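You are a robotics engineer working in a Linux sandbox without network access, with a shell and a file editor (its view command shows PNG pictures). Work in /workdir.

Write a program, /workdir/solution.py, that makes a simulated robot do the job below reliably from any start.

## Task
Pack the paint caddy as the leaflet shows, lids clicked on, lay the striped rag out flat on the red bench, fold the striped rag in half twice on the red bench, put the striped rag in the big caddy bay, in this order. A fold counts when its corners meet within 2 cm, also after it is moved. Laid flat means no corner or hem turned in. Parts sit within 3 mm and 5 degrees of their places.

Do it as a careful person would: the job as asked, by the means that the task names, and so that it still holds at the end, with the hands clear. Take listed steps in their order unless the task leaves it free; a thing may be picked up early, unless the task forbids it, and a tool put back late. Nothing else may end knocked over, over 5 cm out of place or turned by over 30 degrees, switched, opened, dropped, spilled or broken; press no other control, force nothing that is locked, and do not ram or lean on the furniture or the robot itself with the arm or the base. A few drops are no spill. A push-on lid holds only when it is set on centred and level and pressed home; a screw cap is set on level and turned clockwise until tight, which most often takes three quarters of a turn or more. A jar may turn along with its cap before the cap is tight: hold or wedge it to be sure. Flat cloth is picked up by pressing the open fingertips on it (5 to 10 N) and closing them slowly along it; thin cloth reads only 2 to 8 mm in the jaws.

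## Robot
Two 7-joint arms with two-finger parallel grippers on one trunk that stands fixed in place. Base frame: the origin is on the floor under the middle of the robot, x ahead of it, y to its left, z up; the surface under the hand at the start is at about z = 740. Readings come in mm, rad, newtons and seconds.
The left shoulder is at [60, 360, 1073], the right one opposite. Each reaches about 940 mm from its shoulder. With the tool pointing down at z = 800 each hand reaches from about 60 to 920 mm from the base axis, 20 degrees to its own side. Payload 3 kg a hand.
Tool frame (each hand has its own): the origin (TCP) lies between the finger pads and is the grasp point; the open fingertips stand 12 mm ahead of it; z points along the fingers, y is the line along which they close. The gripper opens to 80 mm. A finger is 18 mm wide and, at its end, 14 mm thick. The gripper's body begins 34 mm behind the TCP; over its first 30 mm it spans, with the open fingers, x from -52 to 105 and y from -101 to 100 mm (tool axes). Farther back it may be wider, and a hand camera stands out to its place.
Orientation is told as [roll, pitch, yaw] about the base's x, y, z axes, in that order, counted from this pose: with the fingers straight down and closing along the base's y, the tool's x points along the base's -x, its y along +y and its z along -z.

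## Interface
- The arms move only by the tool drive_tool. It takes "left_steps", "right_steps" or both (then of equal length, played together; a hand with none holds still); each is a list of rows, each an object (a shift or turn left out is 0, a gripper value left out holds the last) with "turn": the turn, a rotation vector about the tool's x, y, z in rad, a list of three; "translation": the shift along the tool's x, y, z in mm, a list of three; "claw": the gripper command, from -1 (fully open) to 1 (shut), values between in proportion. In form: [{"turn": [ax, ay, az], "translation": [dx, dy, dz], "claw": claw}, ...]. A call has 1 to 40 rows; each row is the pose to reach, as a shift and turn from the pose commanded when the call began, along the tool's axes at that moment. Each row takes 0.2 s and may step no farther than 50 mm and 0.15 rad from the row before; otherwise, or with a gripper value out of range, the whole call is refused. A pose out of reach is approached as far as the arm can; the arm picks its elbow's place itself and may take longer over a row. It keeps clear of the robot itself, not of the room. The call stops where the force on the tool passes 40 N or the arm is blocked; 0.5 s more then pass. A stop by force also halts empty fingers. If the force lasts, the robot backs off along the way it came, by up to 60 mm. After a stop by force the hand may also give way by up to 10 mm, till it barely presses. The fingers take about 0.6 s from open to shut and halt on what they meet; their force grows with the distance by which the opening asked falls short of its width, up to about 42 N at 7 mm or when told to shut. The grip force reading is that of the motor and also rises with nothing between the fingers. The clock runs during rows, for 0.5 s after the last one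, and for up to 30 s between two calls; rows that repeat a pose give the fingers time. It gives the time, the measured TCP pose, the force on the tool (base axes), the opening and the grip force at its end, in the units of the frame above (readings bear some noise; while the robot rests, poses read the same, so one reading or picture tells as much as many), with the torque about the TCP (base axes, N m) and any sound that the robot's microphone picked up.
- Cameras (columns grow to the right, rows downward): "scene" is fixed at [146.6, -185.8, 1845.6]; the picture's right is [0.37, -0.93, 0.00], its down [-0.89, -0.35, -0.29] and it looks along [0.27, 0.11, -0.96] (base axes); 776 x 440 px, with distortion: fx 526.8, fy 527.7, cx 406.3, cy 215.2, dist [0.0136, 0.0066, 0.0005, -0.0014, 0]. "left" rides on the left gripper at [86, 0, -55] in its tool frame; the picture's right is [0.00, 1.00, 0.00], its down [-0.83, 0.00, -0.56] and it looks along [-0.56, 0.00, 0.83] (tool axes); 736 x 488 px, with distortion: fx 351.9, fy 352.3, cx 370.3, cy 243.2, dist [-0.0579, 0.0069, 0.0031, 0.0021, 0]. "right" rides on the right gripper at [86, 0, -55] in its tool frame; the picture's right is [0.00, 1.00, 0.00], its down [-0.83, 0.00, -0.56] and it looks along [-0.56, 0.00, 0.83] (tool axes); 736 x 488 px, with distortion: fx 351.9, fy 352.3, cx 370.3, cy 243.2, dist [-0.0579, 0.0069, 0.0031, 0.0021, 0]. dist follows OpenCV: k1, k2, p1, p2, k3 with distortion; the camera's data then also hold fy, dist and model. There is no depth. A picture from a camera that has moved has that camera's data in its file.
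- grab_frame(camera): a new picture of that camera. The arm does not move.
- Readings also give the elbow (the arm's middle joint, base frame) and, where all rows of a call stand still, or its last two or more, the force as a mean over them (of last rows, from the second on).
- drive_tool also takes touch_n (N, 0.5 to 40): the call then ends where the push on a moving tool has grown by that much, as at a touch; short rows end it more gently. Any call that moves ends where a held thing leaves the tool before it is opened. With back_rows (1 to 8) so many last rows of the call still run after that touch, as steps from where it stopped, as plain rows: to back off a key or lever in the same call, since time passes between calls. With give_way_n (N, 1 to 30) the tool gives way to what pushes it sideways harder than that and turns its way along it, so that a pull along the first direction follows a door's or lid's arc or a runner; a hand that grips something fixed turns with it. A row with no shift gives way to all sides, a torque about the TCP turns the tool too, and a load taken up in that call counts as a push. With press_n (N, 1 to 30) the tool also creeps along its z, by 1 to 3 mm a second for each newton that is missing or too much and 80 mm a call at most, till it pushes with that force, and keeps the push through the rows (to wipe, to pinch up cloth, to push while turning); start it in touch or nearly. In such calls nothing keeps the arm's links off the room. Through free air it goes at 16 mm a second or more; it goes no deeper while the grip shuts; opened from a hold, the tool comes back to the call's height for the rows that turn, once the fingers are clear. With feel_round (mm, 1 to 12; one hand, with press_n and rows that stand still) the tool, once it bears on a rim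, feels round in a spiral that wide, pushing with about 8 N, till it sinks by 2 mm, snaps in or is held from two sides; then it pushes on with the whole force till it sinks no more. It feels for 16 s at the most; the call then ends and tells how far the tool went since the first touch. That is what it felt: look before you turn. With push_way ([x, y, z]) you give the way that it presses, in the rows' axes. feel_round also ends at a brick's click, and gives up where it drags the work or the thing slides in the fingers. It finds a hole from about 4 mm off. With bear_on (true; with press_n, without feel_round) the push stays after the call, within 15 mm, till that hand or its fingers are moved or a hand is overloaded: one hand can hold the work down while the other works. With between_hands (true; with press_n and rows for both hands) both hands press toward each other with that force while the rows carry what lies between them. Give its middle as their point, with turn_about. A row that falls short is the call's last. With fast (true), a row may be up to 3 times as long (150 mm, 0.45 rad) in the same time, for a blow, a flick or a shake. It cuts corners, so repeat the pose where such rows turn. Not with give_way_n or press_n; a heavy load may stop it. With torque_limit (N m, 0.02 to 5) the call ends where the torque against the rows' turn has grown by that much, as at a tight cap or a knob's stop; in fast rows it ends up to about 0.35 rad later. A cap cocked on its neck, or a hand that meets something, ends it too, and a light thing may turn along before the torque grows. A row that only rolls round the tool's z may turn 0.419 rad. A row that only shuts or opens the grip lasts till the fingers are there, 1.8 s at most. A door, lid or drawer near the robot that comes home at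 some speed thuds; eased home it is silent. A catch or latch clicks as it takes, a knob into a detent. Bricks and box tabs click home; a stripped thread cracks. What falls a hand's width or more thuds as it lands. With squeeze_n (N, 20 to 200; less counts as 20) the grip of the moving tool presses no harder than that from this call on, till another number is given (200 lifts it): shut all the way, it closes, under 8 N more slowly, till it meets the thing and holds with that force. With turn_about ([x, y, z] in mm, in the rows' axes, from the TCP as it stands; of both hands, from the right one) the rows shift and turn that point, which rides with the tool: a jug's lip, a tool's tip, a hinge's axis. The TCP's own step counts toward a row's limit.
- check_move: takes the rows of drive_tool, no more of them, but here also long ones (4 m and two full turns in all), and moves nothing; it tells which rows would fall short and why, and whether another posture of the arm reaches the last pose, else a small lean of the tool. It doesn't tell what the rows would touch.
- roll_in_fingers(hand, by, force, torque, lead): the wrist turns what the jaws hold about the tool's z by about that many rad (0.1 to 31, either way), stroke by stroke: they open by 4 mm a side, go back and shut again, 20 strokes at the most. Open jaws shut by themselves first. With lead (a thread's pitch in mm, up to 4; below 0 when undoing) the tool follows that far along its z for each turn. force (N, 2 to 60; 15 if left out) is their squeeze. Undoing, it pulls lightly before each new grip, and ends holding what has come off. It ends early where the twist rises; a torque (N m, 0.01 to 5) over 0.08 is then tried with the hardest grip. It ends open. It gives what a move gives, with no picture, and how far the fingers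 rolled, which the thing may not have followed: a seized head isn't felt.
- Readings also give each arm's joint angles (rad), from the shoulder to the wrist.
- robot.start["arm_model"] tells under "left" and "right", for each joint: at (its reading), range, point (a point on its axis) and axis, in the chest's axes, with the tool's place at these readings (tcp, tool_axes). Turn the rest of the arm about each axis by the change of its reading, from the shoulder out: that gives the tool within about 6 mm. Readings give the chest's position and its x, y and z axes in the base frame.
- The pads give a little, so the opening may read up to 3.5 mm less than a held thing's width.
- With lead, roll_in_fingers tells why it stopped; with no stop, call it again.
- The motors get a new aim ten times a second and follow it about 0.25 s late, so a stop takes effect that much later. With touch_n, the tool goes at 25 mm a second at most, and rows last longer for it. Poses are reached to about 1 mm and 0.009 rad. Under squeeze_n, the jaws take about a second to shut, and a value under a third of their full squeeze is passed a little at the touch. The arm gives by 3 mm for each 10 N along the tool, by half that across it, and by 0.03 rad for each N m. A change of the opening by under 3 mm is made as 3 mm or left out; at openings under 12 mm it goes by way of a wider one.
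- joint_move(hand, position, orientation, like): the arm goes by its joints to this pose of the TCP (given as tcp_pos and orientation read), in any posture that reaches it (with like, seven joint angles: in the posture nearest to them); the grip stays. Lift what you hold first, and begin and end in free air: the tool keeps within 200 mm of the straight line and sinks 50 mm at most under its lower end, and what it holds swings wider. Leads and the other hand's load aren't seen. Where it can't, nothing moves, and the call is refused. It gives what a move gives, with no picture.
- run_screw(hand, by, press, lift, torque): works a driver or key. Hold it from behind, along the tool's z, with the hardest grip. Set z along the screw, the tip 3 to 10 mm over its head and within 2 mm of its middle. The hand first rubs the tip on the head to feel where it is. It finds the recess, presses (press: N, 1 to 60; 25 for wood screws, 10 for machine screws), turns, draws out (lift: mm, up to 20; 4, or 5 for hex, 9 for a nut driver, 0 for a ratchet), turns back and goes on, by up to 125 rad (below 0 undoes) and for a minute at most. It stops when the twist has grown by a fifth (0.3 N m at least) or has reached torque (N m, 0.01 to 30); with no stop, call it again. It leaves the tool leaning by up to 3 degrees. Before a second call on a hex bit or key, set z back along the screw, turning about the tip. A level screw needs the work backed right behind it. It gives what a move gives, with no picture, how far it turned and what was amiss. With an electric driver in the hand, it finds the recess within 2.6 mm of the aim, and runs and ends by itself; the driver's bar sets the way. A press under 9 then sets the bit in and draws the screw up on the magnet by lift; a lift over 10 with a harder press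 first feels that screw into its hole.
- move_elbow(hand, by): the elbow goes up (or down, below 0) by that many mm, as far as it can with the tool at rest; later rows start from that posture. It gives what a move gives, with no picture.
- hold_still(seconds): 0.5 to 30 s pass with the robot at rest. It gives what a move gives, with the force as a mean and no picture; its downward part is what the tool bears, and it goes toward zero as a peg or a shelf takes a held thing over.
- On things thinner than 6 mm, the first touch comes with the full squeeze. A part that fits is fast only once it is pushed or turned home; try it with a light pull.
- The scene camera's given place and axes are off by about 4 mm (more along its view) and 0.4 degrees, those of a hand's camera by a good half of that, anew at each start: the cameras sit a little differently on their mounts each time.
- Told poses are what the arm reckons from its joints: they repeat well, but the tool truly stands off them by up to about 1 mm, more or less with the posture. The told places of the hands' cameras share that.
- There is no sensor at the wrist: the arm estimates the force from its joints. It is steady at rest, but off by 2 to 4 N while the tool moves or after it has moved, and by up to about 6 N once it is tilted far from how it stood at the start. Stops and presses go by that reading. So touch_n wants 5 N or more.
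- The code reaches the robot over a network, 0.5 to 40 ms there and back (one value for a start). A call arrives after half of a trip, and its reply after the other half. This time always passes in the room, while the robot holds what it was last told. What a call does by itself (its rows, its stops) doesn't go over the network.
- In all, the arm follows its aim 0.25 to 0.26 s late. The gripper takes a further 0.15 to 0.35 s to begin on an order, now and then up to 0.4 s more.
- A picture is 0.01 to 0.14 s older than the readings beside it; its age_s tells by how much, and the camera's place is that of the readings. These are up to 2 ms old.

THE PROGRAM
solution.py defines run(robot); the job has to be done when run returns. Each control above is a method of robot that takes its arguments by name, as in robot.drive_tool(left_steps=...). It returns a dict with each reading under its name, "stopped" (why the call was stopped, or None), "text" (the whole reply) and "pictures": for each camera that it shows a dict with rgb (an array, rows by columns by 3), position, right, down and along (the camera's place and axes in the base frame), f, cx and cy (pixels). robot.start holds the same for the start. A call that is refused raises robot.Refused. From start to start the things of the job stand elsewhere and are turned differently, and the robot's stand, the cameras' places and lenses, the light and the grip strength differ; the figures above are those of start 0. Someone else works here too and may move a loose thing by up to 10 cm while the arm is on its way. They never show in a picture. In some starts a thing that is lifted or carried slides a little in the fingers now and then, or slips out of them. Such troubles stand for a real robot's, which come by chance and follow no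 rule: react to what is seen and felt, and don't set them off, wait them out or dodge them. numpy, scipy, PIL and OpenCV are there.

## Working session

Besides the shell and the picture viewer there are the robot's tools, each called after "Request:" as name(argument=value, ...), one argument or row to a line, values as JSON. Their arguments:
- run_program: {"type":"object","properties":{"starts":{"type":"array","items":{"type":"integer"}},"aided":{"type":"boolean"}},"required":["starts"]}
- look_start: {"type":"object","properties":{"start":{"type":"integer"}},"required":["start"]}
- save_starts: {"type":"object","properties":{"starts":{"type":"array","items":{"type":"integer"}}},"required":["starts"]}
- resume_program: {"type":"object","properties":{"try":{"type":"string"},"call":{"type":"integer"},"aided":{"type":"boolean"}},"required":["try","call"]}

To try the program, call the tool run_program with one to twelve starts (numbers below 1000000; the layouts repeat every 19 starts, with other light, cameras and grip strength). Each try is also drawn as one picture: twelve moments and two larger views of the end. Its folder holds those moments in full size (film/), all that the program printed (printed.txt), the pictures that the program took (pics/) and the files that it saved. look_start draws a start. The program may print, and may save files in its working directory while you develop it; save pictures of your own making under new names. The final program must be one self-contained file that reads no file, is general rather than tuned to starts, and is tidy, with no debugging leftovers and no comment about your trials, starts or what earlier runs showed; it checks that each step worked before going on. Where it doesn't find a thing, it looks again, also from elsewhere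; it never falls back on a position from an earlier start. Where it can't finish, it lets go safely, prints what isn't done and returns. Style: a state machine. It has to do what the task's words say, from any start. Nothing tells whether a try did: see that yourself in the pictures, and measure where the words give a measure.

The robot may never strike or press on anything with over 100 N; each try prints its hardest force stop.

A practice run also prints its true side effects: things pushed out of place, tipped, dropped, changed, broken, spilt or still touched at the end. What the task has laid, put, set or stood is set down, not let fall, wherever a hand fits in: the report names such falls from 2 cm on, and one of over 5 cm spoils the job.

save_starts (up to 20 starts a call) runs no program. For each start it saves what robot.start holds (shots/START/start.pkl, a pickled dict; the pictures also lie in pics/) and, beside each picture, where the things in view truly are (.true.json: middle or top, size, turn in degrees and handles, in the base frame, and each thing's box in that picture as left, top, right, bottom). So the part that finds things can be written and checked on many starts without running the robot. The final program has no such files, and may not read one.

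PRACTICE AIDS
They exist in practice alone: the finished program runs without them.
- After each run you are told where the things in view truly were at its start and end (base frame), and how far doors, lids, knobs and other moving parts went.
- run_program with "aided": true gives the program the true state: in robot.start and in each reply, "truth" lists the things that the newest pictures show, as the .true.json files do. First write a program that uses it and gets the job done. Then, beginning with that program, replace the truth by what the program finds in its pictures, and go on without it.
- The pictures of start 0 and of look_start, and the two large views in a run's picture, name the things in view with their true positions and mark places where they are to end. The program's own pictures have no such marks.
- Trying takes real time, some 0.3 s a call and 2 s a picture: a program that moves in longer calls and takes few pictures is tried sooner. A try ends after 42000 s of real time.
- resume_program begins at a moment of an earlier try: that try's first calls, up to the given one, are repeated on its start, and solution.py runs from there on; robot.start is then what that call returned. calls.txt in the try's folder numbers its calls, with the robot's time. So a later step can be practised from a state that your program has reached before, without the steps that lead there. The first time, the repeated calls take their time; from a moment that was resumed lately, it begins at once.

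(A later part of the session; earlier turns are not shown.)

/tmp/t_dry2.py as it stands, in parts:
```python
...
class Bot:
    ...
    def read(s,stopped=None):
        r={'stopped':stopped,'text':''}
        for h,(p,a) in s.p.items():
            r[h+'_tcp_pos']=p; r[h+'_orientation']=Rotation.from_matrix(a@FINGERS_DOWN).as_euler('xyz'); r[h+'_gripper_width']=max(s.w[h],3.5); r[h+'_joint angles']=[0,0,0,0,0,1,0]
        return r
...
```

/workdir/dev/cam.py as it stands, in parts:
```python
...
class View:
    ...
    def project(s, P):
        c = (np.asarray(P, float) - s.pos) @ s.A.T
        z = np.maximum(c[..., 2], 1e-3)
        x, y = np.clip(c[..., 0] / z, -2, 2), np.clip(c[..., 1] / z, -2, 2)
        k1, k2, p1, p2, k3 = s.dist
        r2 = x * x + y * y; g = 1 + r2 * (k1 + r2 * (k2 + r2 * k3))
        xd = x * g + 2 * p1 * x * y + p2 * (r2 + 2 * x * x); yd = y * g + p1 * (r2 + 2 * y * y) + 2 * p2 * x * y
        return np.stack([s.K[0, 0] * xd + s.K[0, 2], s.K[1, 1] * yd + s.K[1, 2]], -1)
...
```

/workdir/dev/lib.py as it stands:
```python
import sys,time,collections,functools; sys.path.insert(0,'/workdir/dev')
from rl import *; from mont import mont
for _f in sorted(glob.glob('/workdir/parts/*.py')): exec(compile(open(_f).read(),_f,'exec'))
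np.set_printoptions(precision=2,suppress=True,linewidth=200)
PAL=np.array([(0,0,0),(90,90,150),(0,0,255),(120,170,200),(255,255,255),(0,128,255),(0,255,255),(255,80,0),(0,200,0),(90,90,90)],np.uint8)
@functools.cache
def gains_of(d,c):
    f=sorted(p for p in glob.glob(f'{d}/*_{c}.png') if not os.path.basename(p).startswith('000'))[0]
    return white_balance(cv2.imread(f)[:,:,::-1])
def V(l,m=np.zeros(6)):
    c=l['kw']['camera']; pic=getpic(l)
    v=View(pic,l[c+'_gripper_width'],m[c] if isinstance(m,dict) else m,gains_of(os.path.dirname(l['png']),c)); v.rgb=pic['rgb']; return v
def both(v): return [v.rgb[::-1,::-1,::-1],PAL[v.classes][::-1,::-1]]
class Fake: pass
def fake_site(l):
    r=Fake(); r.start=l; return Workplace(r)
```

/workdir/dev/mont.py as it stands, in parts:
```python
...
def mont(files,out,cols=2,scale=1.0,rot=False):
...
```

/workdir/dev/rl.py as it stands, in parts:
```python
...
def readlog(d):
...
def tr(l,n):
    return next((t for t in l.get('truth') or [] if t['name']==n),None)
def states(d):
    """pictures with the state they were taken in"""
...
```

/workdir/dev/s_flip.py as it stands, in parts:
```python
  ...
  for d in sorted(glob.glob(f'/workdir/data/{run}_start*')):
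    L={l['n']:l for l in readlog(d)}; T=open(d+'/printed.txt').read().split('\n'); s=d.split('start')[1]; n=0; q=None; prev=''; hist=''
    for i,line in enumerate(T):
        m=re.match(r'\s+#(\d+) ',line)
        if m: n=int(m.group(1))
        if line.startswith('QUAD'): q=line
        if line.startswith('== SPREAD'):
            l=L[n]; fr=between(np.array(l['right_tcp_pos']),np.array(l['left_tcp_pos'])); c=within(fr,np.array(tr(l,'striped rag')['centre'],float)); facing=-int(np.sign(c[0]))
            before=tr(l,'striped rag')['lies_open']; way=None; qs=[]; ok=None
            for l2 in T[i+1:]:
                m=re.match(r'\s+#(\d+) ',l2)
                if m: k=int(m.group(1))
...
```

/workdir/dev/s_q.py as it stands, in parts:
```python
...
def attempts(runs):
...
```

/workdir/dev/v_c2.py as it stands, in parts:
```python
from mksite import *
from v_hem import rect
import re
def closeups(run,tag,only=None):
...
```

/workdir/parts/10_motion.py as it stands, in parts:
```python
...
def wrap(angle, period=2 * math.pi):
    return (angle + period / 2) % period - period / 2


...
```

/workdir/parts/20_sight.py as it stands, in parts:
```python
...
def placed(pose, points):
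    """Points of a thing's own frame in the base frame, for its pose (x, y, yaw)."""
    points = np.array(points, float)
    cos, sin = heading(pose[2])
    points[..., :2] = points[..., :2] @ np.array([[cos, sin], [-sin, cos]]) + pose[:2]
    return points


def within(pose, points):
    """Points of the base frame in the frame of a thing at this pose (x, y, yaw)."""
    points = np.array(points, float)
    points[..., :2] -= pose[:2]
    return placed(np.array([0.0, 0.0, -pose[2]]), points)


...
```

View /workdir/view/flat.png

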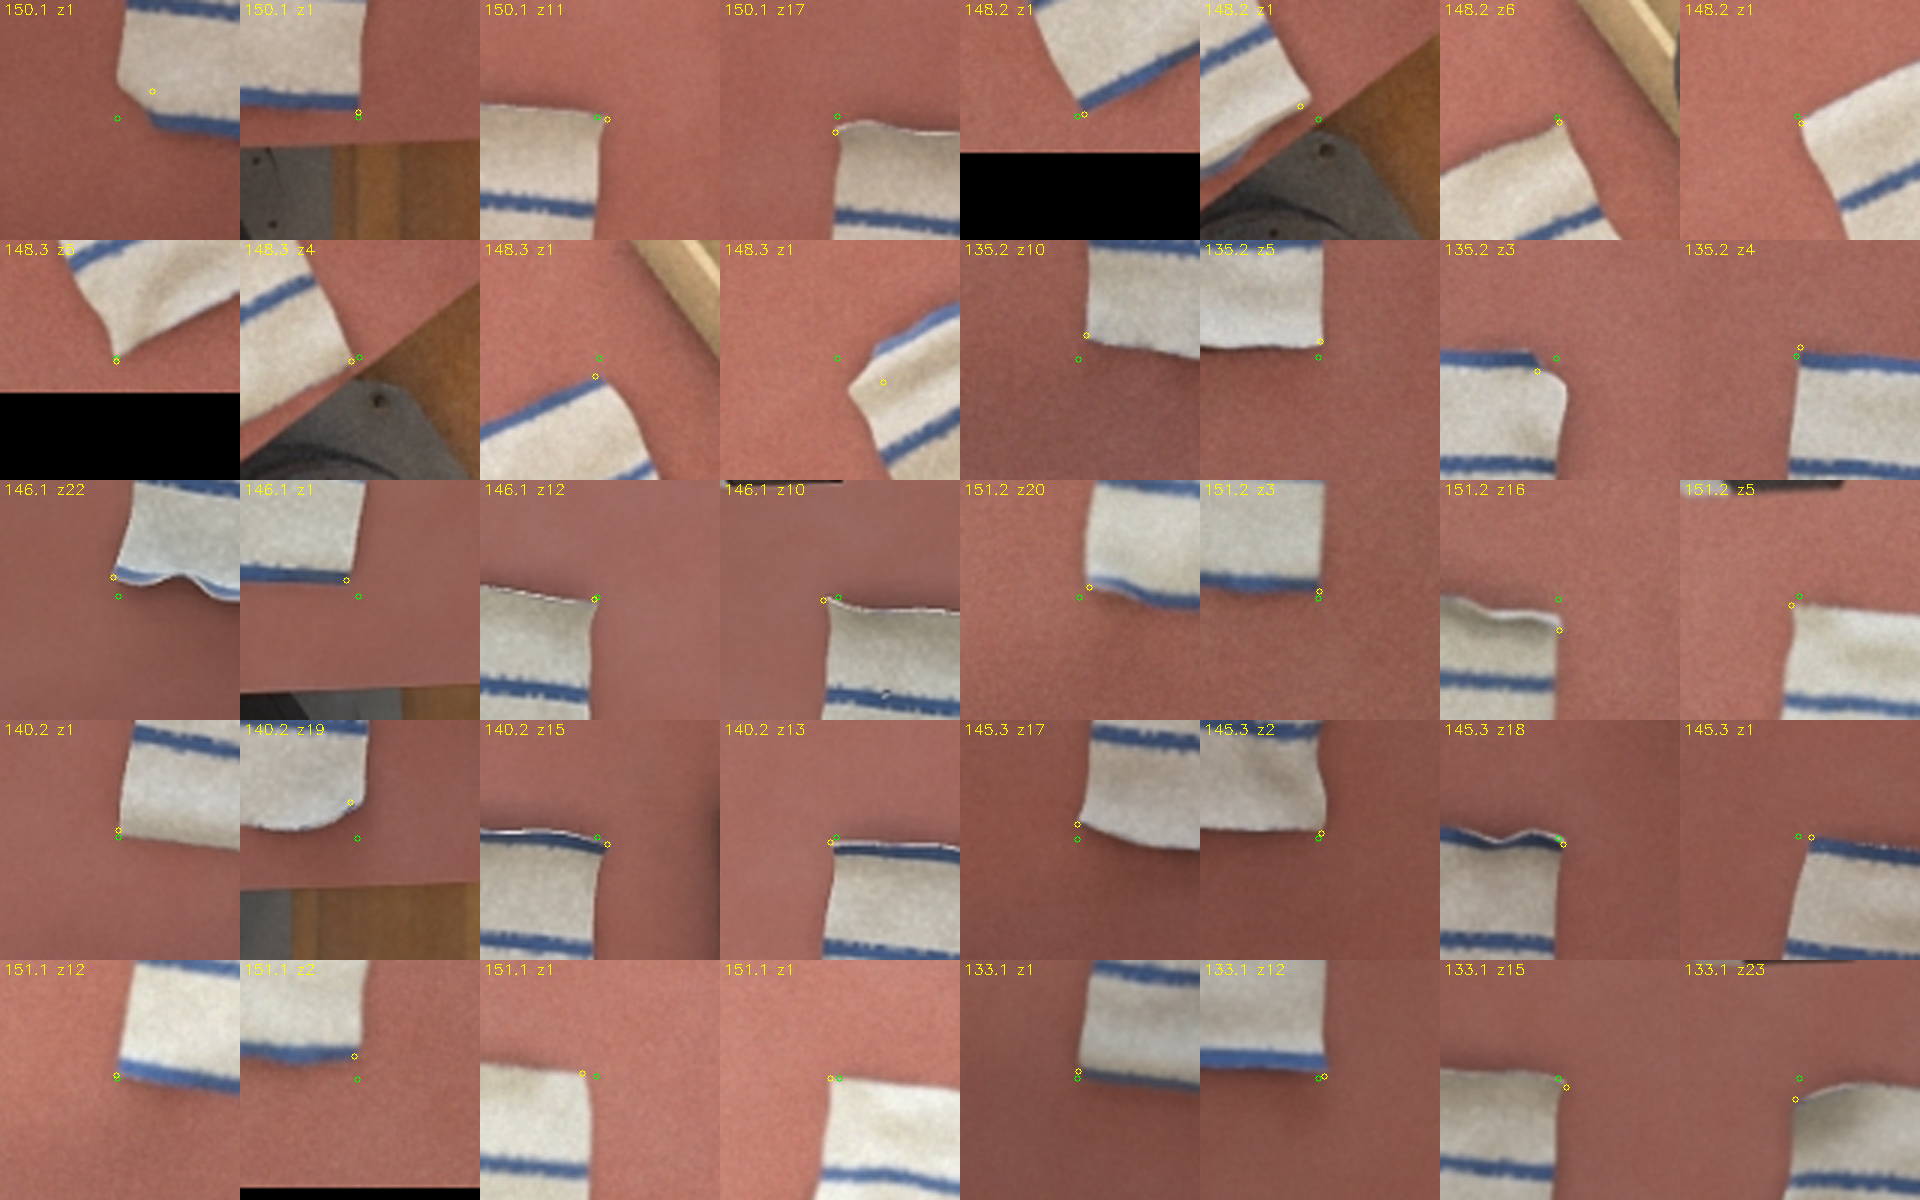

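```bash
cd /workdir/dev; cat > s_f1c.py <<'EOF'
import sys,numpy as np
from s_q import attempts
I=lambda a:' '.join('%4d'%v for v in np.ravel(a))
for A in attempts(sys.argv[1:]):
    if 'stroked1' not in A: continue
    m,o,g,c=A['mid1'],A['over1'],A['gone1'],A['stroked1']
    h=A['hands1']
    print(f"{A['s']:>3}.{A['k']} ref {I(A['refound1'])} | bot {I(m[0][:2])} {I(m[3][:2])} | over n {I(o[1])} f {I(o[2])} | hands {I(h[1][:2])} {I(h[0][:2])}| gone n {I(g[1])} f {I(g[2])} | str n {I((c[1]-c[0])[:2])} f {I((c[2]-c[3])[:2])}")
EOF
python3 s_f1c.py 059
```

```text
171.1 ref   -1    5    0 | bot    1 -142    0  149 | over n   41 -142   23 f   39  142   29 | hands   28 -118   27  112| gone n    4 -144    7 f    3  144   18 | str n    4   -2 f   -4   -5
171.2 ref   -2    2    0 | bot    1 -144    0  141 | over n   27 -134   36 f   33  133   34 | hands   29 -116   27  108| gone n   -3 -133   14 f    2  137   15 | str n   -8    8 f   -2   -3
171.3 ref    8    6    0 | bot   -1 -141    2  141 | over n   27 -126   36 f   28  127   53 | hands   28 -117   29  113| gone n   64 -122   22 f    2  125   35 | str n  -18   10 f  -16   -2
172.1 ref    3    1    0 | bot    1 -144   -2  147 | over n   44 -146   28 f   42  133   31 | hands   29 -119   27  108| gone n   10 -150   21 f    2  141   13 | str n    0   -4 f    1   -5
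172.2 ref    7    8    0 | bot   -2 -141    0  148 | over n   42 -140   27 f   44  145   31 | hands   27 -116   29  112| gone n    8 -143   18 f   11  148   20 | str n    4   -4 f    6    0
172.3 ref   38   10   -1 | bot    1 -151    4  137 | over n   30 -139   32 f   43  132   43 | hands   28 -113   30  107| gone n    5 -143    6 f    8  138   13 | str n    2   10 f   12    4
172.4 ref   -4    8    0 | bot   -3 -142    7  147 | over n   36 -144   28 f   43  141   30 | hands   27 -113   29  109| gone n    8 -146   21 f    6  146   16 | str n    7   -5 f   -3   -2
173.1 ref  -14    2    0 | bot    1 -140    4  153 | over n   37 -145   35 f   41  140   30 | hands   29 -117   29  112| gone n   51 -149    7 f   40  145    5 | str n   24   -6 f   -9  -11
173.2 ref   -6   10    0 | bot    2 -147    3  140 | over n   14 -126   37 f   37  139   28 | hands   30 -116   30  110| gone n    6 -137    4 f    8  140   21 | str n    6    2 f    0   -1
174.1 ref    9   -1    1 | bot    0 -147   -1  144 | over n   44 -141   27 f   33  120   47 | hands   28 -116   30  111| gone n    9 -142   19 f    0  121    4 | str n    4    2 f   -8  -28
176.1 ref   -8    2    0 | bot    0 -143    5  145 | over n   40 -139   38 f   43  138   32 | hands   28 -120   30  109| gone n   57 -147   14 f   45  143    8 | str n    9   -4 f    0   -8
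176.2 ref    0    2    0 | bot    0 -141    2  149 | over n   42 -140   35 f   39  144   28 | hands   28 -118   29  111| gone n    6 -146   11 f    1  145   14 | str n    5   -4 f   -4   -4
178.1 ref   19    1    0 | bot    0 -144    2  142 | over n   34 -150   23 f   36  137   32 | hands   27 -118   27  112| gone n    4 -152   14 f    7  142   23 | str n    1   -6 f    3   -1
178.2 ref   10    4   -1 | bot    5 -142    0  142 | over n   22 -110   44 f   22  108   45 | hands   28 -114   27  109| gone n  -10 -129   15 f   21  113   40 | str n   -7    1 f   -7  -13
178.3 ref    4   11    0 | bot    1 -143    9  138 | over n   23 -131   43 f   29  131   32 | hands   28 -113   27  106| gone n    4 -140   12 f    1  140   14 | str n    3    4 f   -8   -5
180.1 ref   -2   16   -2 | bot    4 -143    4  150 | over n   17 -118   48 f   31  141   24 | hands   25 -114   27  108| gone n   48 -137   30 f   36  140   11 | str n   -1   -6 f  -15  -13
180.2 ref  -15    2    1 | bot    0 -144    0  142 | over n   35 -147   38 f   37  132   28 | hands   30 -120   29  110| gone n   17 -154   20 f    1  136   20 | str n    8   -9 f   -3   -8
182.1 ref   17    6   -3 | bot    4 -142   -1  148 | over n   35 -139   26 f   10  122   38 | hands   25 -113   28  107| gone n   49 -143    6 f   -3  121   22 | str n    7   -2 f  -23  -19
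182.2 ref   11   -2   -1 | bot    6 -144   -2  145 | over n   42 -143   29 f   37  145   33 | hands   28 -114   29  113| gone n    4 -146   10 f   10  145   23 | str n    2   -3 f    7    2
182.3 ref    6   -1   -1 | bot    9 -140   -1  149 | over n   41 -141   29 f   42  142   33 | hands   27 -118   29  113| gone n    6 -143   15 f    1  147   13 | str n    0    0 f    0   -1
183.1 ref    6   18    0 | bot    3 -144    0  143 | over n    8 -139   45 f   39  123   37 | hands   25 -116   28  109| gone n   -2 -145    1 f   -3  121    9 | str n  -15   -1 f   -3  -19
183.2 ref    1    0    0 | bot    4 -142    0  150 | over n   32 -136   36 f   44  138   35 | hands   30 -116   29  111| gone n    1 -143   17 f    5  143   19 | str n   -4   -4 f   -1   -8
183.3 ref    3   14    0 | bot    2 -144    6  144 | over n   30 -141   34 f   44  134   34 | hands   28 -114   28  107| gone n   -8 -135   16 f    3  136   17 | str n   -4    2 f   -6   -6
185.1 ref    1   -5    0 | bot   -1 -146    0  147 | over n   34 -143   31 f   43  136   32 | hands   29 -117   30  108| gone n   52 -147    8 f   50  143   12 | str n   -1    5 f    8  -14
185.2 ref    9   -6    0 | bot    3 -149    1  142 | over n   31 -142   33 f   42  139   33 | hands   30 -117   31  110| gone n   41 -141   38 f   53  143   14 | str n   -4    4 f   22  -10
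187.1 ref   -4    9    0 | bot   -4 -142    0  146 | over n   22 -118   46 f   43  140   29 | hands   29 -115   29  108| gone n    4 -143    3 f   -1  144   10 | str n    9   -1 f    0   -4
189.1 ref  -12    6    0 | bot    2 -140   -1  144 | over n   25 -131   42 f   36  141   26 | hands   29 -116   27  111| gone n    7 -142    3 f   -4  140   11 | str n   13   -1 f   -5   -5
189.2 ref  -15   13    2 | bot    7 -137    3  144 | over n   27 -130   35 f   39  146   29 | hands   28 -114   29  111| gone n    1 -136   20 f    4  147   14 | str n   -3    1 f    2    0
189.3 ref   25   10   -1 | bot   -2 -141    0  147 | over n   38 -139   24 f   37  134   41 | hands   26 -113   28  108| gone n   16 -144   19 f   65   95   17 | str n    9   -5 f    3  -14
```

```bash
cd /workdir/dev; cat > s_time.py <<'EOF'
import sys,glob,collections,numpy as np
T=collections.defaultdict(list)
for d in sorted(glob.glob(f'/workdir/runs/{sys.argv[1]}_start*/')):
    last=None
    for line in open(d+'printed.txt'):
        if line.startswith('=='):
            w=line.split(); t=float(w[-1])
            if last: T[last[0]].append(t-last[1])
            last=(w[1],t)
for k,v in sorted(T.items(),key=lambda kv:-sum(kv[1])): print(f'{k:12s} n {len(v):4d} mean {np.mean(v):6.0f} total {sum(v):7.0f}')
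EOF
python3 s_time.py 059; python3 s_flip.py 059 2>&1 | cut -c1-170
```

```text
HANG_RAG     n  105 mean    129 total   13584
SPREAD_RAG   n  102 mean     99 total   10080
SMOOTH_RAG   n  134 mean     61 total    8158
SPAN_RAG     n   53 mean    116 total    6143
READ_RAG     n  415 mean     12 total    5176
STOW_RAG     n   38 mean    114 total    4341
FOLD_ONCE    n   30 mean    130 total    3897
FOLD_TWICE   n   20 mean    153 total    3066
CHECK_BAY    n   29 mean     83 total    2412
PICK         n  166 mean      8 total    1382
UNCURL_RAG   n   19 mean     55 total    1051
TURN_RAG     n   19 mean     46 total     871
FIT_LID      n   48 mean     17 total     803
SEAT_POT     n   49 mean     14 total     702
SET_DOWN     n   55 mean     13 total     688
CENTRE_RAG   n   14 mean     40 total     566
SURVEY       n   18 mean     31 total     556
RECOVER      n   25 mean     17 total     430
LAY_BRUSH    n   12 mean     12 total     147
SEARCH       n    5 mean     24 total     120
TRIM_BRUSH   n   12 mean      9 total     110
CHECK_CADDY  n   12 mean      2 total      21
CHOOSE       n  126 mean      0 total       0
171 open 0.54 facing -1 way  1 FLIP OK  429/264/268 g[9 6 7 2] > 431/292/296 g[7 8 1 4]
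171 open 0.64 facing -1 way  1 FLIP OK  431/292/292 g[8 7 3 7] > 433/292/293 g[5 5 1 2]
171 open 0.54 facing  1 way  1      --  408/286/291 g[19  9 27 10] > 426/280/296 g[ 6  3 37  5] > 426/281/296 g[ 6  3 37  5]
171 open 0.92 facing -1 way  1 FLIP OK  433/290/292 g[5 7 5 6] > 432/291/295 g[3 9 0 4]
172 open 0.55 facing  1 way  1      --  422/270/289 g[ 9 11  2  2] > 427/269/287 g[8 8 3 4] > 427/274/285 g[8 8 2 2]
172 open 0.91 facing -1 way  1 FLIP OK  435/291/293 g[4 4 7 3] > 435/294/294 g[2 1 2 3]
172 open 0.54 facing -1 way  1 FLIP OK  429/293/294 g[1 6 6 3] > 430/294/295 g[2 5 2 1]
172 open 0.59 facing  1 way  1      --  424/270/282 g[11 20  3  1] > 406/270/284 g[ 4  4  6 11] > 405/268/285 g[ 4  3  5 12]
172 open 0.89 facing -1 way  1 FLIP OK  433/282/298 g[11  4  7  5] > 434/288/296 g[4 2 4 4]
172 open 0.59 facing -1 way  1 FLIP --  397/274/306 g[17 10  8  3] > 397/273/306 g[16 11  3  2] > 397/273/306 g[15 11  3  3]
172 open 0.87 facing -1 way  1 FLIP OK  434/289/296 g[4 4 3 6] > 434/291/296 g[4 4 2 5]
173 open 0.55 facing -1 way  1 FLIP OK  433/290/295 g[11  7  3  4] > 432/290/294 g[6 7 4 4]
173 open 0.54 facing  1 way  1      --  401/164/307 g[14 70 33  9]
173 open 0.60 facing  1 way -1 FLIP OK  427/262/266 g[ 1 32  8 11] > 433/292/294 g[ 2 28  6  9] > 433/293/293 g[3 2 6 9]
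173 open 0.42 facing  1 way  1      --  414/275/287 g[20  8 24  3] > 431/294/295 g[ 7  5 28  2] > 432/294/295 g[ 6  4 28  1]
173 open 0.89 facing -1 way  1 FLIP --  433/291/294 g[ 5 29  4  5] > 433/291/295 g[ 5 18  3  4] > 432/290/295 g[ 5 18  2  4]
173 open 0.90 facing -1 way  1 FLIP --  430/288/296 g[ 6  3 63  4] > 428/293/294 g[ 4  3 56  0] > 428/292/294 g[ 4  3 48  1] > 429/293/295 g[ 4  2 50  1]
173 open 0.54 facing  1 way  1      --  397/194/294 g[30 34 16  3]
173 open 0.70 facing  1 way -1 FLIP --  428/249/267 g[ 0  2  6 26] > 431/293/297 g[ 3 15  5 19] > 431/293/297 g[ 4  7  4 19]
174 open 0.60 facing  1 way  1      --  429/290/296 g[ 7 19  3  2] > 430/290/296 g[ 7 17  3  1] > 430/290/296 g[ 7 17  3  2]
174 open 0.94 facing -1 way  1 FLIP OK  432/292/297 g[ 5  2 10  9] > 432/294/297 g[5 2 3 3]
174 open 0.49 facing -1 way  1 FLIP --  433/268/269 g[10  5  2  0] > 433/268/269 g[9 5 2 0] > 433/268/269 g[9 5 2 2]
174 open 0.52 facing  1 way  1      --  422/235/254 g[12  7 10  5]
174 open 0.76 facing -1 way  1 FLIP --  430/229/265 g[15  6  5  5] > 430/293/297 g[16  6  8  6] > 431/294/297 g[16  8  8  7]
174 open 0.92 facing -1 way  1 FLIP --  432/281/299 g[10 21  7 13] > 432/280/301 g[ 9 16  5 10] > 432/280/301 g[ 8 16  5 10]
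174 open 0.92 facing -1 way  1 FLIP --  432/263/268 g[16  6  2  1] > 431/270/305 g[16  4  7 12] > 431/295/295 g[17  5 12  4]
174 open 0.55 facing  1 way  1      --  355/262/269 g[11 41  2  5] > 356/260/269 g[12 43  2  4]
174 open 0.68 facing -1 way  1 FLIP --  344/147/260 g[3 1 8 1]
174 open 0.53 facing -1 way  1 FLIP --  335/263/268 g[13 15 17  7]
174 open 0.56 facing  1 way  1      --  418/198/307 g[16 91 20 10]
174 open 0.64 facing  1 way -1 FLIP --  433/214/286 g[ 4  0  4 11] > 430/290/300 g[ 2 49  3  9] > 431/290/300 g[ 3 37  3  9]
176 open 0.55 facing  1 way  1      --  375/268/305 g[14 29  1 11] > 384/259/304 g[15 20  2 13] > 378/262/305 g[13 23  1 11]
176 open 0.85 facing -1 way  1 FLIP --  432/292/292 g[9 4 4 7] > 433/293/296 g[10  4  2  1] > 434/293/296 g[10  4  1  1]
176 open 0.93 facing -1 way  1 FLIP OK  436/291/296 g[ 7  1 12  9] > 436/294/295 g[4 1 3 1]
176 open 0.57 facing  1 way  1      --  433/272/289 g[7 7 1 3] > 430/264/276 g[4 4 5 1] > 435/265/272 g[5 6 1 3]
176 open 0.84 facing -1 way  1 FLIP OK  436/296/296 g[ 6 14  3  7] > 435/297/297 g[2 5 2 1]
176 open 0.56 facing  1 way  1      --  417/274/287 g[17  5  8  7] > 435/275/298 g[16  3  3  2] > 434/276/298 g[16  2  4  2]
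176 open 0.87 facing -1 way  1 FLIP OK  434/265/271 g[4 9 1 2] > 425/285/292 g[ 5  6  1 10]
176 open 0.92 facing -1 way  1 FLIP --  434/275/277 g[ 4  1 10  5] > 436/278/280 g[3 2 5 2] > 435/278/280 g[3 2 5 2]
176 open 0.87 facing -1 way  1 FLIP --  437/268/269 g[5 5 2 3] > 430/293/298 g[ 5  5  6 11] > 430/293/297 g[ 5  5  6 11]
176 open 0.56 facing -1 way  1 FLIP --  436/251/259 g[12  6  4  1] > 426/260/265 g[5 2 2 3] > 429/264/271 g[8 6 0 2]
178 open 0.47 facing -1 way  1 FLIP OK  362/272/308 g[ 8  5 15 29] > 404/296/297 g[ 3  4  5 10] > 427/296/297 g[5 5 5 8]
178 open 0.51 facing  1 way -1 FLIP --  428/245/254 g[ 7  4 11  6] > 420/245/269 g[ 3  5 10  6] > 430/244/270 g[8 5 8 5]
178 open 0.81 facing  1 way -1 FLIP OK  433/292/295 g[6 4 4 8] > 432/293/296 g[2 1 2 8]
178 open 0.53 facing -1 way  1 FLIP OK  428/290/294 g[ 9  6  4 42] > 430/288/297 g[7 4 4 3]
180 open 0.64 facing  1 way  1      --  428/285/299 g[ 9  4  8 13] > 434/282/300 g[ 9  3  7 18] > 433/283/299 g[ 9  3  6 18]
180 open 0.93 facing -1 way  1 FLIP --  432/291/300 g[17  5  1  8] > 433/291/301 g[12  4  2  3] > 433/291/301 g[12  5  2  3]
180 open 0.93 facing -1 way  1 FLIP OK  431/259/271 g[7 6 2 2] > 425/290/297 g[8 6 3 3]
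180 open 0.56 facing  1 way  1      --  431/278/290 g[10  5  4  3] > 429/265/291 g[7 3 6 1] > 426/267/291 g[7 3 4 1]
180 open 0.93 facing -1 way  1 FLIP OK  430/288/293 g[6 8 4 6] > 432/290/293 g[4 6 4 1]
180 open 0.58 facing  1 way  1      --  423/280/298 g[10 32  8  7] > 430/288/295 g[ 7 34  5  5] > 430/288/295 g[ 8 33  5  5]
180 open 0.92 facing -1 way  1 FLIP --  433/290/296 g[ 4  4 43 13] > 433/293/296 g[ 3  5 19  4] > 431/293/296 g[ 3  6 16  5]
180 open 0.92 facing -1 way  1 FLIP --  430/292/293 g[ 8 26  6  5] > 434/294/294 g[ 7 26  5  1] > 434/293/293 g[ 6 26  5  1]
180 open 0.91 facing -1 way  1 FLIP --  430/291/294 g[ 3  6 40  8] > 433/293/294 g[ 4  4 20  4] > 433/293/294 g[ 4  5 19  3]
182 open 0.59 facing  1 way  1      OK  426/287/297 g[11  7  3  4] > 427/286/298 g[10  7  3  2]
182 open 0.47 facing  1 way  1      --  390/291/299 g[4 9 9 7] > 404/291/293 g[ 2  7 11  2] > 402/290/294 g[ 1  7 11  2]
182 open 0.87 facing -1 way  1 FLIP --  395/294/295 g[9 9 2 9] > 399/292/295 g[8 7 3 4] > 400/292/294 g[10  6  3  4]
182 open 0.86 facing -1 way  1 FLIP OK  432/293/297 g[1 4 6 3] > 431/293/297 g[1 3 2 3]
182 open 0.54 facing  1 way  1      --  433/258/271 g[5 6 1 8] > 435/262/264 g[5 3 1 8] > 435/261/265 g[ 5  4  2 12]
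182 open 0.54 facing -1 way  1 FLIP OK  433/294/297 g[27 13  8  2] > 434/295/297 g[4 7 2 2]
183 open 0.59 facing  1 way  1      --  414/240/300 g[16 25  0  1] > 418/237/305 g[15 22  2  7] > 411/250/306 g[14 24  4  4] > 413/268/304 g[11 39  5  4]
183 open 0.83 facing  1 way -1 FLIP OK  429/265/267 g[2 1 5 8] > 424/293/299 g[1 1 5 9]
183 open 0.53 facing  1 way  1      --  423/277/299 g[ 9 15  1  7] > 430/280/301 g[ 5  8  1 16] > 423/281/300 g[ 7 11  1 14]
183 open 0.91 facing -1 way  1 FLIP OK  433/292/294 g[10  2  9  4] > 434/295/296 g[5 1 1 1]
183 open 0.50 facing  1 way  1      --  418/220/291 g[15 15 28  4]
183 open 0.75 facing -1 way  1 FLIP OK  430/288/289 g[4 9 1 8] > 432/291/291 g[4 3 2 5]
185 open 0.53 facing  1 way  1      --  430/188/302 g[10 41  6  7]
185 open 0.76 facing -1 way  1 FLIP OK  432/290/295 g[ 4  7 42  7] > 430/290/297 g[ 3  6 15  1] > 431/291/296 g[3 7 3 0]
185 open 0.56 facing  1 way  1      --  417/269/284 g[ 9 21 14  1] > 415/275/282 g[ 7 19  5  1] > 410/276/283 g[ 5 23  5  1]
185 open 0.85 facing -1 way  1 FLIP OK  433/289/298 g[9 6 3 2] > 433/290/297 g[5 2 3 1]
185 open 0.61 facing -1 way  1 FLIP --  430/256/269 g[ 7 20  2  2] > 421/284/293 g[ 5 11  0 11] > 422/290/293 g[ 4 11  3  6]
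185 open 0.94 facing -1 way  1 FLIP --  428/291/293 g[ 4  1 16 10] > 429/293/293 g[ 6  3 15  3] > 430/293/293 g[ 6  3 15  3]
185 open 0.89 facing -1 way  1 FLIP --  426/234/246 g[11  7  3  7]
185 open 0.70 facing -1 way  1 FLIP --  428/240/259 g[6 2 5 8] > 431/261/297 g[4 2 1 9] > 430/290/296 g[ 4  2 15  2]
185 open 0.54 facing  1 way  1      --  427/139/275 g[7 4 4 3]
185 open 0.71 facing -1 way  1 FLIP --  431/237/257 g[10  9  2  5] > 417/229/275 g[11  7  1  4] > 422/230/278 g[11  7  1  4]
185 open 0.77 facing -1 way  1 FLIP --  427/225/269 g[2 1 3 4]
185 open 0.78 facing -1 way  1 FLIP --  427/231/274 g[7 7 1 2] > 429/227/280 g[4 5 3 0] > 429/265/280 g[4 6 1 1]
187 open 0.60 facing -1 way  1 FLIP OK  429/289/297 g[ 8 16  2  6] > 429/290/296 g[8 7 2 0]
187 open 0.53 facing  1 way  1      --  389/253/295 g[ 8  2 10  5] > 374/261/298 g[ 4  1  3 10] > 370/256/297 g[ 4  0  2 10]
187 open 0.79 facing -1 way  1 FLIP --  383/289/300 g[8 8 2 7] > 404/289/295 g[6 1 4 9] > 432/289/295 g[ 5 12 11  8]
187 open 0.92 facing  1 way -1 FLIP --  434/290/299 g[ 5  8 25  4] > 435/291/299 g[ 2  7 25  3] > 435/291/299 g[ 2  7 25  2]
187 open 0.90 facing  1 way -1 FLIP --  429/290/295 g[ 6 28  8  4] > 433/286/296 g[ 6 21  8  4] > 432/288/294 g[ 5 23  7  5]
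187 open 0.54 facing -1 way  1 FLIP --  372/289/299 g[14 16 37  8] > 388/293/295 g[ 6 20 36  6] > 391/285/296 g[ 6 19 34  6]
187 open 0.81 facing -1 way  1 FLIP --  397/290/291 g[ 6 28 33  7] > 403/287/297 g[ 6 22  7  3] > 394/290/295 g[ 6 15  8  2]
187 open 0.84 facing -1 way  1 FLIP --  401/286/288 g[ 6  7 15  7] > 400/292/292 g[ 6  6 22  3] > 419/291/293 g[ 6  3 17  1]
187 open 0.89 facing -1 way  1 FLIP --  425/283/293 g[ 8 17  4  7] > 431/279/296 g[ 6 14  3  2] > 432/279/295 g[ 6 12  3  2]
187 open 0.56 facing  1 way  1      --  333/268/297 g[ 1  4 14 13] > 365/282/296 g[ 3  5  7 24] > 361/282/298 g[12  6  8 23]
189 open 0.57 facing -1 way  1 FLIP --  423/225/254 g[ 3 68 13  1]
189 open 0.65 facing -1 way  1 FLIP --  373/283/299 g[ 7 28  8  2] > 380/291/294 g[ 7 18  6  6] > 381/290/293 g[ 6 18  5  6]
189 open 0.83 facing  1 way -1 FLIP OK  428/293/296 g[ 2 53  4  9] > 435/294/294 g[ 1 43  2  4] > 433/293/296 g[1 3 4 5]
189 open 0.60 facing -1 way  1 FLIP OK  424/288/295 g[13 11  0  6] > 425/290/294 g[5 7 0 3]
189 open 0.42 facing -1 way  1 FLIP --  425/140/287 g[5 8 2 6]
189 open 0.72 facing -1 way  1 FLIP OK  427/245/265 g[ 8  9 14  2] > 426/290/294 g[ 5  7 10  2]
flip,way,re (False, 1, False) 1 27
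flip,way,re (True, -1, False) 1 4
flip,way,re (True, -1, True) 3 5
flip,way,re (True, 1, False) 12 28
flip,way,re (True, 1, True) 13 30
```

```bash
cd /workdir/dev; cat mksite.py | head -50; cat v_spread.py
```

```text
from lib import *
def mksite(d):
    f=d+'/site.pkl'
    S=states(d)
    site=fake_site(S[0][1]); site.packed=set(PARTS)
    if not os.path.exists(f):
        R=[l for s,l in S if s==S[0][0]]
        site.find_furniture([V(l) for l in R[:-6]])
        cal=lambda ls,c:max((calibrate([V(l) for l in ls],c,dp) for dp in (-8,0,8)),key=lambda r:r[2])
        fit={h:cal([l for l in R[-6:] if l['kw']['camera']==h],site.caddy) for h in HANDS}
        t=tr(next(l for s,l in S if s.startswith('READ_RAG')),'paint caddy'); c=np.array([*t.get('centre',t.get('top'))[:2],fit['right'][1][2]])
        pickle.dump(dict(bench=site.bench,leaflet=site.leaflet,caddy=c,mounts={h:fit[h][0] for h in HANDS}),open(f,'wb'))
    site.__dict__.update(pickle.load(open(f,'rb')))
    return site,S
def outline_of(site,l):
    site.arms.reading=l; c=l['kw']['camera']; v=V(l,site.mounts)
    return rag_on_bench(site,[Folder(site).blanked(c,v)]),v
def code(d):
    s,_=mksite(d); a=lambda v:f'np.array({np.round(v,5).tolist()})'
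    return f"""
def dev_site(robot):
    robot.start = robot.hold_still(seconds=0.5); site = Workplace(robot); site.packed = set(PARTS)
    site.bench, site.caddy, site.leaflet = {a(s.bench)}, {a(s.caddy)}, {a(s.leaflet)}
    site.mounts = dict(right={a(s.mounts['right'])}, left={a(s.mounts['left'])})
    site.gains = dict(right={a(gains_of(d+'/pics','right'))}, left={a(gains_of(d+'/pics','left'))})
    return site
"""
if __name__=='__main__':
    if len(sys.argv)==2: open('/workdir/dev/site.py.txt','w').write(code(sys.argv[1]))
    else:
        for d in sys.argv[1:]: mksite(d)
from lib import *
import sys
ims=[]
for d in sorted(glob.glob(f'/workdir/runs/{sys.argv[1]}_start*')):
    S=states(d)
    for i,(s,l) in enumerate(S):
        if s.startswith('READ_RAG') and S[i-1][0].startswith('SPREAD'):
            t=tr(l,'striped rag'); v=V(l)
            c=np.array(t['own_corners'],float)
            g=Grid(np.array(t['centre'][:2]),290,1.5)
            cells=g.level(743)
            px=v.project(cells.reshape(-1,3)).reshape(cells.shape[:2]+(2,)).astype(np.float32)
            im=cv2.remap(v.rgb[:,:,::-1].copy(),px[...,0],px[...,1],cv2.INTER_LINEAR)
            for k,q in enumerate(c):
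                ij=((q[:2]-g.origin)/g.cell).astype(int); cv2.circle(im,(int(ij[1]),int(ij[0])),4,(0,255,0),1)
            p=S[i-1][1]
            for h in HANDS:
                ij=((np.array(p[h+'_tcp_pos'][:2])-g.origin)/g.cell).astype(int); cv2.drawMarker(im,(int(ij[1]),int(ij[0])),(0,255,255),0,10,1)
            im=im[::-1,::-1].copy()
            cv2.putText(im,f"{d[-2:]} #{l['n']} {t['lies_open']} z{[int(z-740) for z in c[:,2]]}",(4,14),0,0.5,(255,255,255),1)
            ims.append(im)
print(len(ims))
for k in range(0,len(ims),15): mont(ims[k:k+15],f'/workdir/view/sp{k//15}.png',5,1.0)
```

```bash
cd /workdir/dev; cat > v_fail.py <<'EOF'
from lib import *
ims=[]
for d in sorted(glob.glob(f'/workdir/data/{sys.argv[1]}_start*')):
    S=states(d)
    for i,(s,l) in enumerate(S[:-1]):
        if s.startswith('READ_RAG') and S[i+1][0].startswith(('SPREAD','HANG')) and l['kw']['camera']=='left':
            t=tr(l,'striped rag')
            if t['lies_open']<0.86: continue
            j=i
            while S[j-1][0]==s: j-=1
            l=S[j][1]; v=V(l)
            c=np.array(t['own_corners'],float)
            mid,size,deg=cv2.minAreaRect(c[:,:2].astype(np.float32)); a=np.radians(deg)+(np.pi/2 if size[0]>size[1] else 0); a=wrap(a,np.pi)
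            fr=np.array([*c[:,:2].mean(0),a]); xs,ys=np.arange(185,-185,-1.4),np.arange(260,-260,-1.4)
            loc=np.stack(np.meshgrid(xs,ys,indexing='ij'),-1); w=placed(fr,loc.reshape(-1,2)); cells=np.c_[w,np.full(len(w),743.)]
            px=v.project(cells).reshape(loc.shape).astype(np.float32)
            im=cv2.remap(v.rgb[:,:,::-1].copy(),px[...,0],px[...,1],cv2.INTER_LINEAR)
            for k,q in enumerate(within(fr,c)):
                p=(int((260-q[1])/1.4),int((185-q[0])/1.4)); cv2.circle(im,p,3,(0,255,0),1); cv2.putText(im,f'{k}:{q[2]-740:.0f}',(p[0]-20,p[1]+(18 if q[0]<0 else -8)),0,0.45,(0,255,255),1)
            cv2.putText(im,f"{d[-3:]} #{l['n']} {t['lies_open']}",(120,14),0,0.5,(255,255,255),1)
            ims.append(im)
print(len(ims))
for k in range(0,len(ims),20): mont(ims[k:k+20],f'/workdir/view/sp{k//20}.png',5,1.0)
EOF
python3 v_fail.py 059
```

```text
7
```

View /workdir/view/sp0.png

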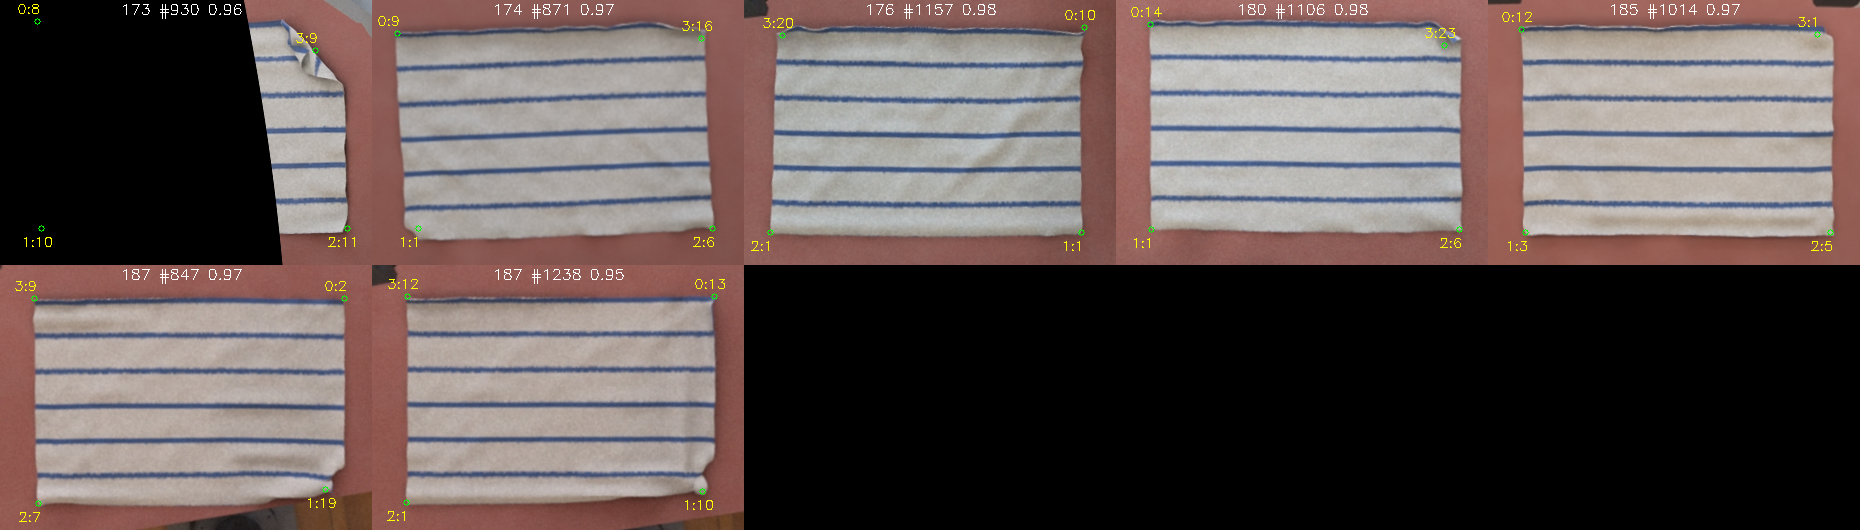

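View /workdir/view/sp1.png

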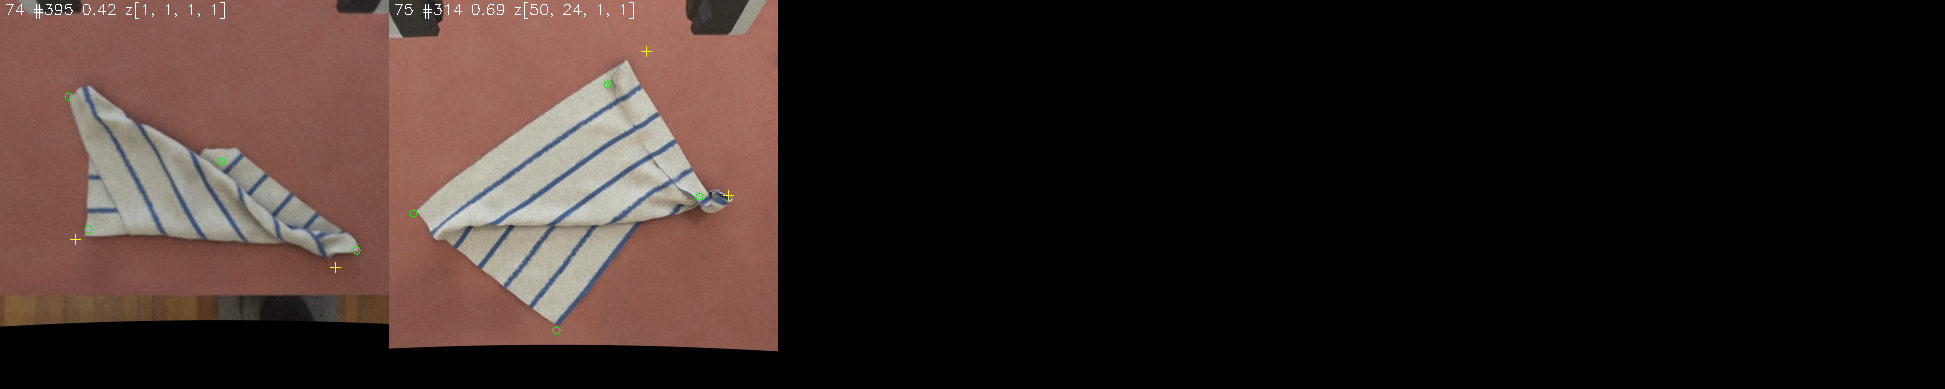

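```bash
cd /workdir/dev; python3 - <<'EOF'
s=open('v_fail.py').read()
a=s.index("    S=states(d)"); b=s.index("            c=np.array")
s=s[:a]+"""    L={l['n']:l for l in readlog(d)}; T=open(d+'/printed.txt').read().split('\\n'); blocks=[]
    for line in T:
        if line.startswith('=='): blocks.append([line.split()[1]])
        m=re.match(r'\\s+#(\\d+) ',line)
        if m and blocks and L.get(int(m.group(1)),{}).get('call')=='grab_frame': blocks[-1].append(L[int(m.group(1))])
    for i,B in enumerate(blocks[:-1]):
        if B[0]=='READ_RAG' and blocks[i-1][0]=='SMOOTH_RAG' and blocks[i+1][0] in('SPREAD_RAG','HANG_RAG') and len(B)>1:
            l=B[1]; t=tr(l,'striped rag'); v=V(l)
"""+s[b:]
open('v_fail.py','w').write('import re\n'+s)
EOF
python3 v_fail.py 059
```

```text
49
```

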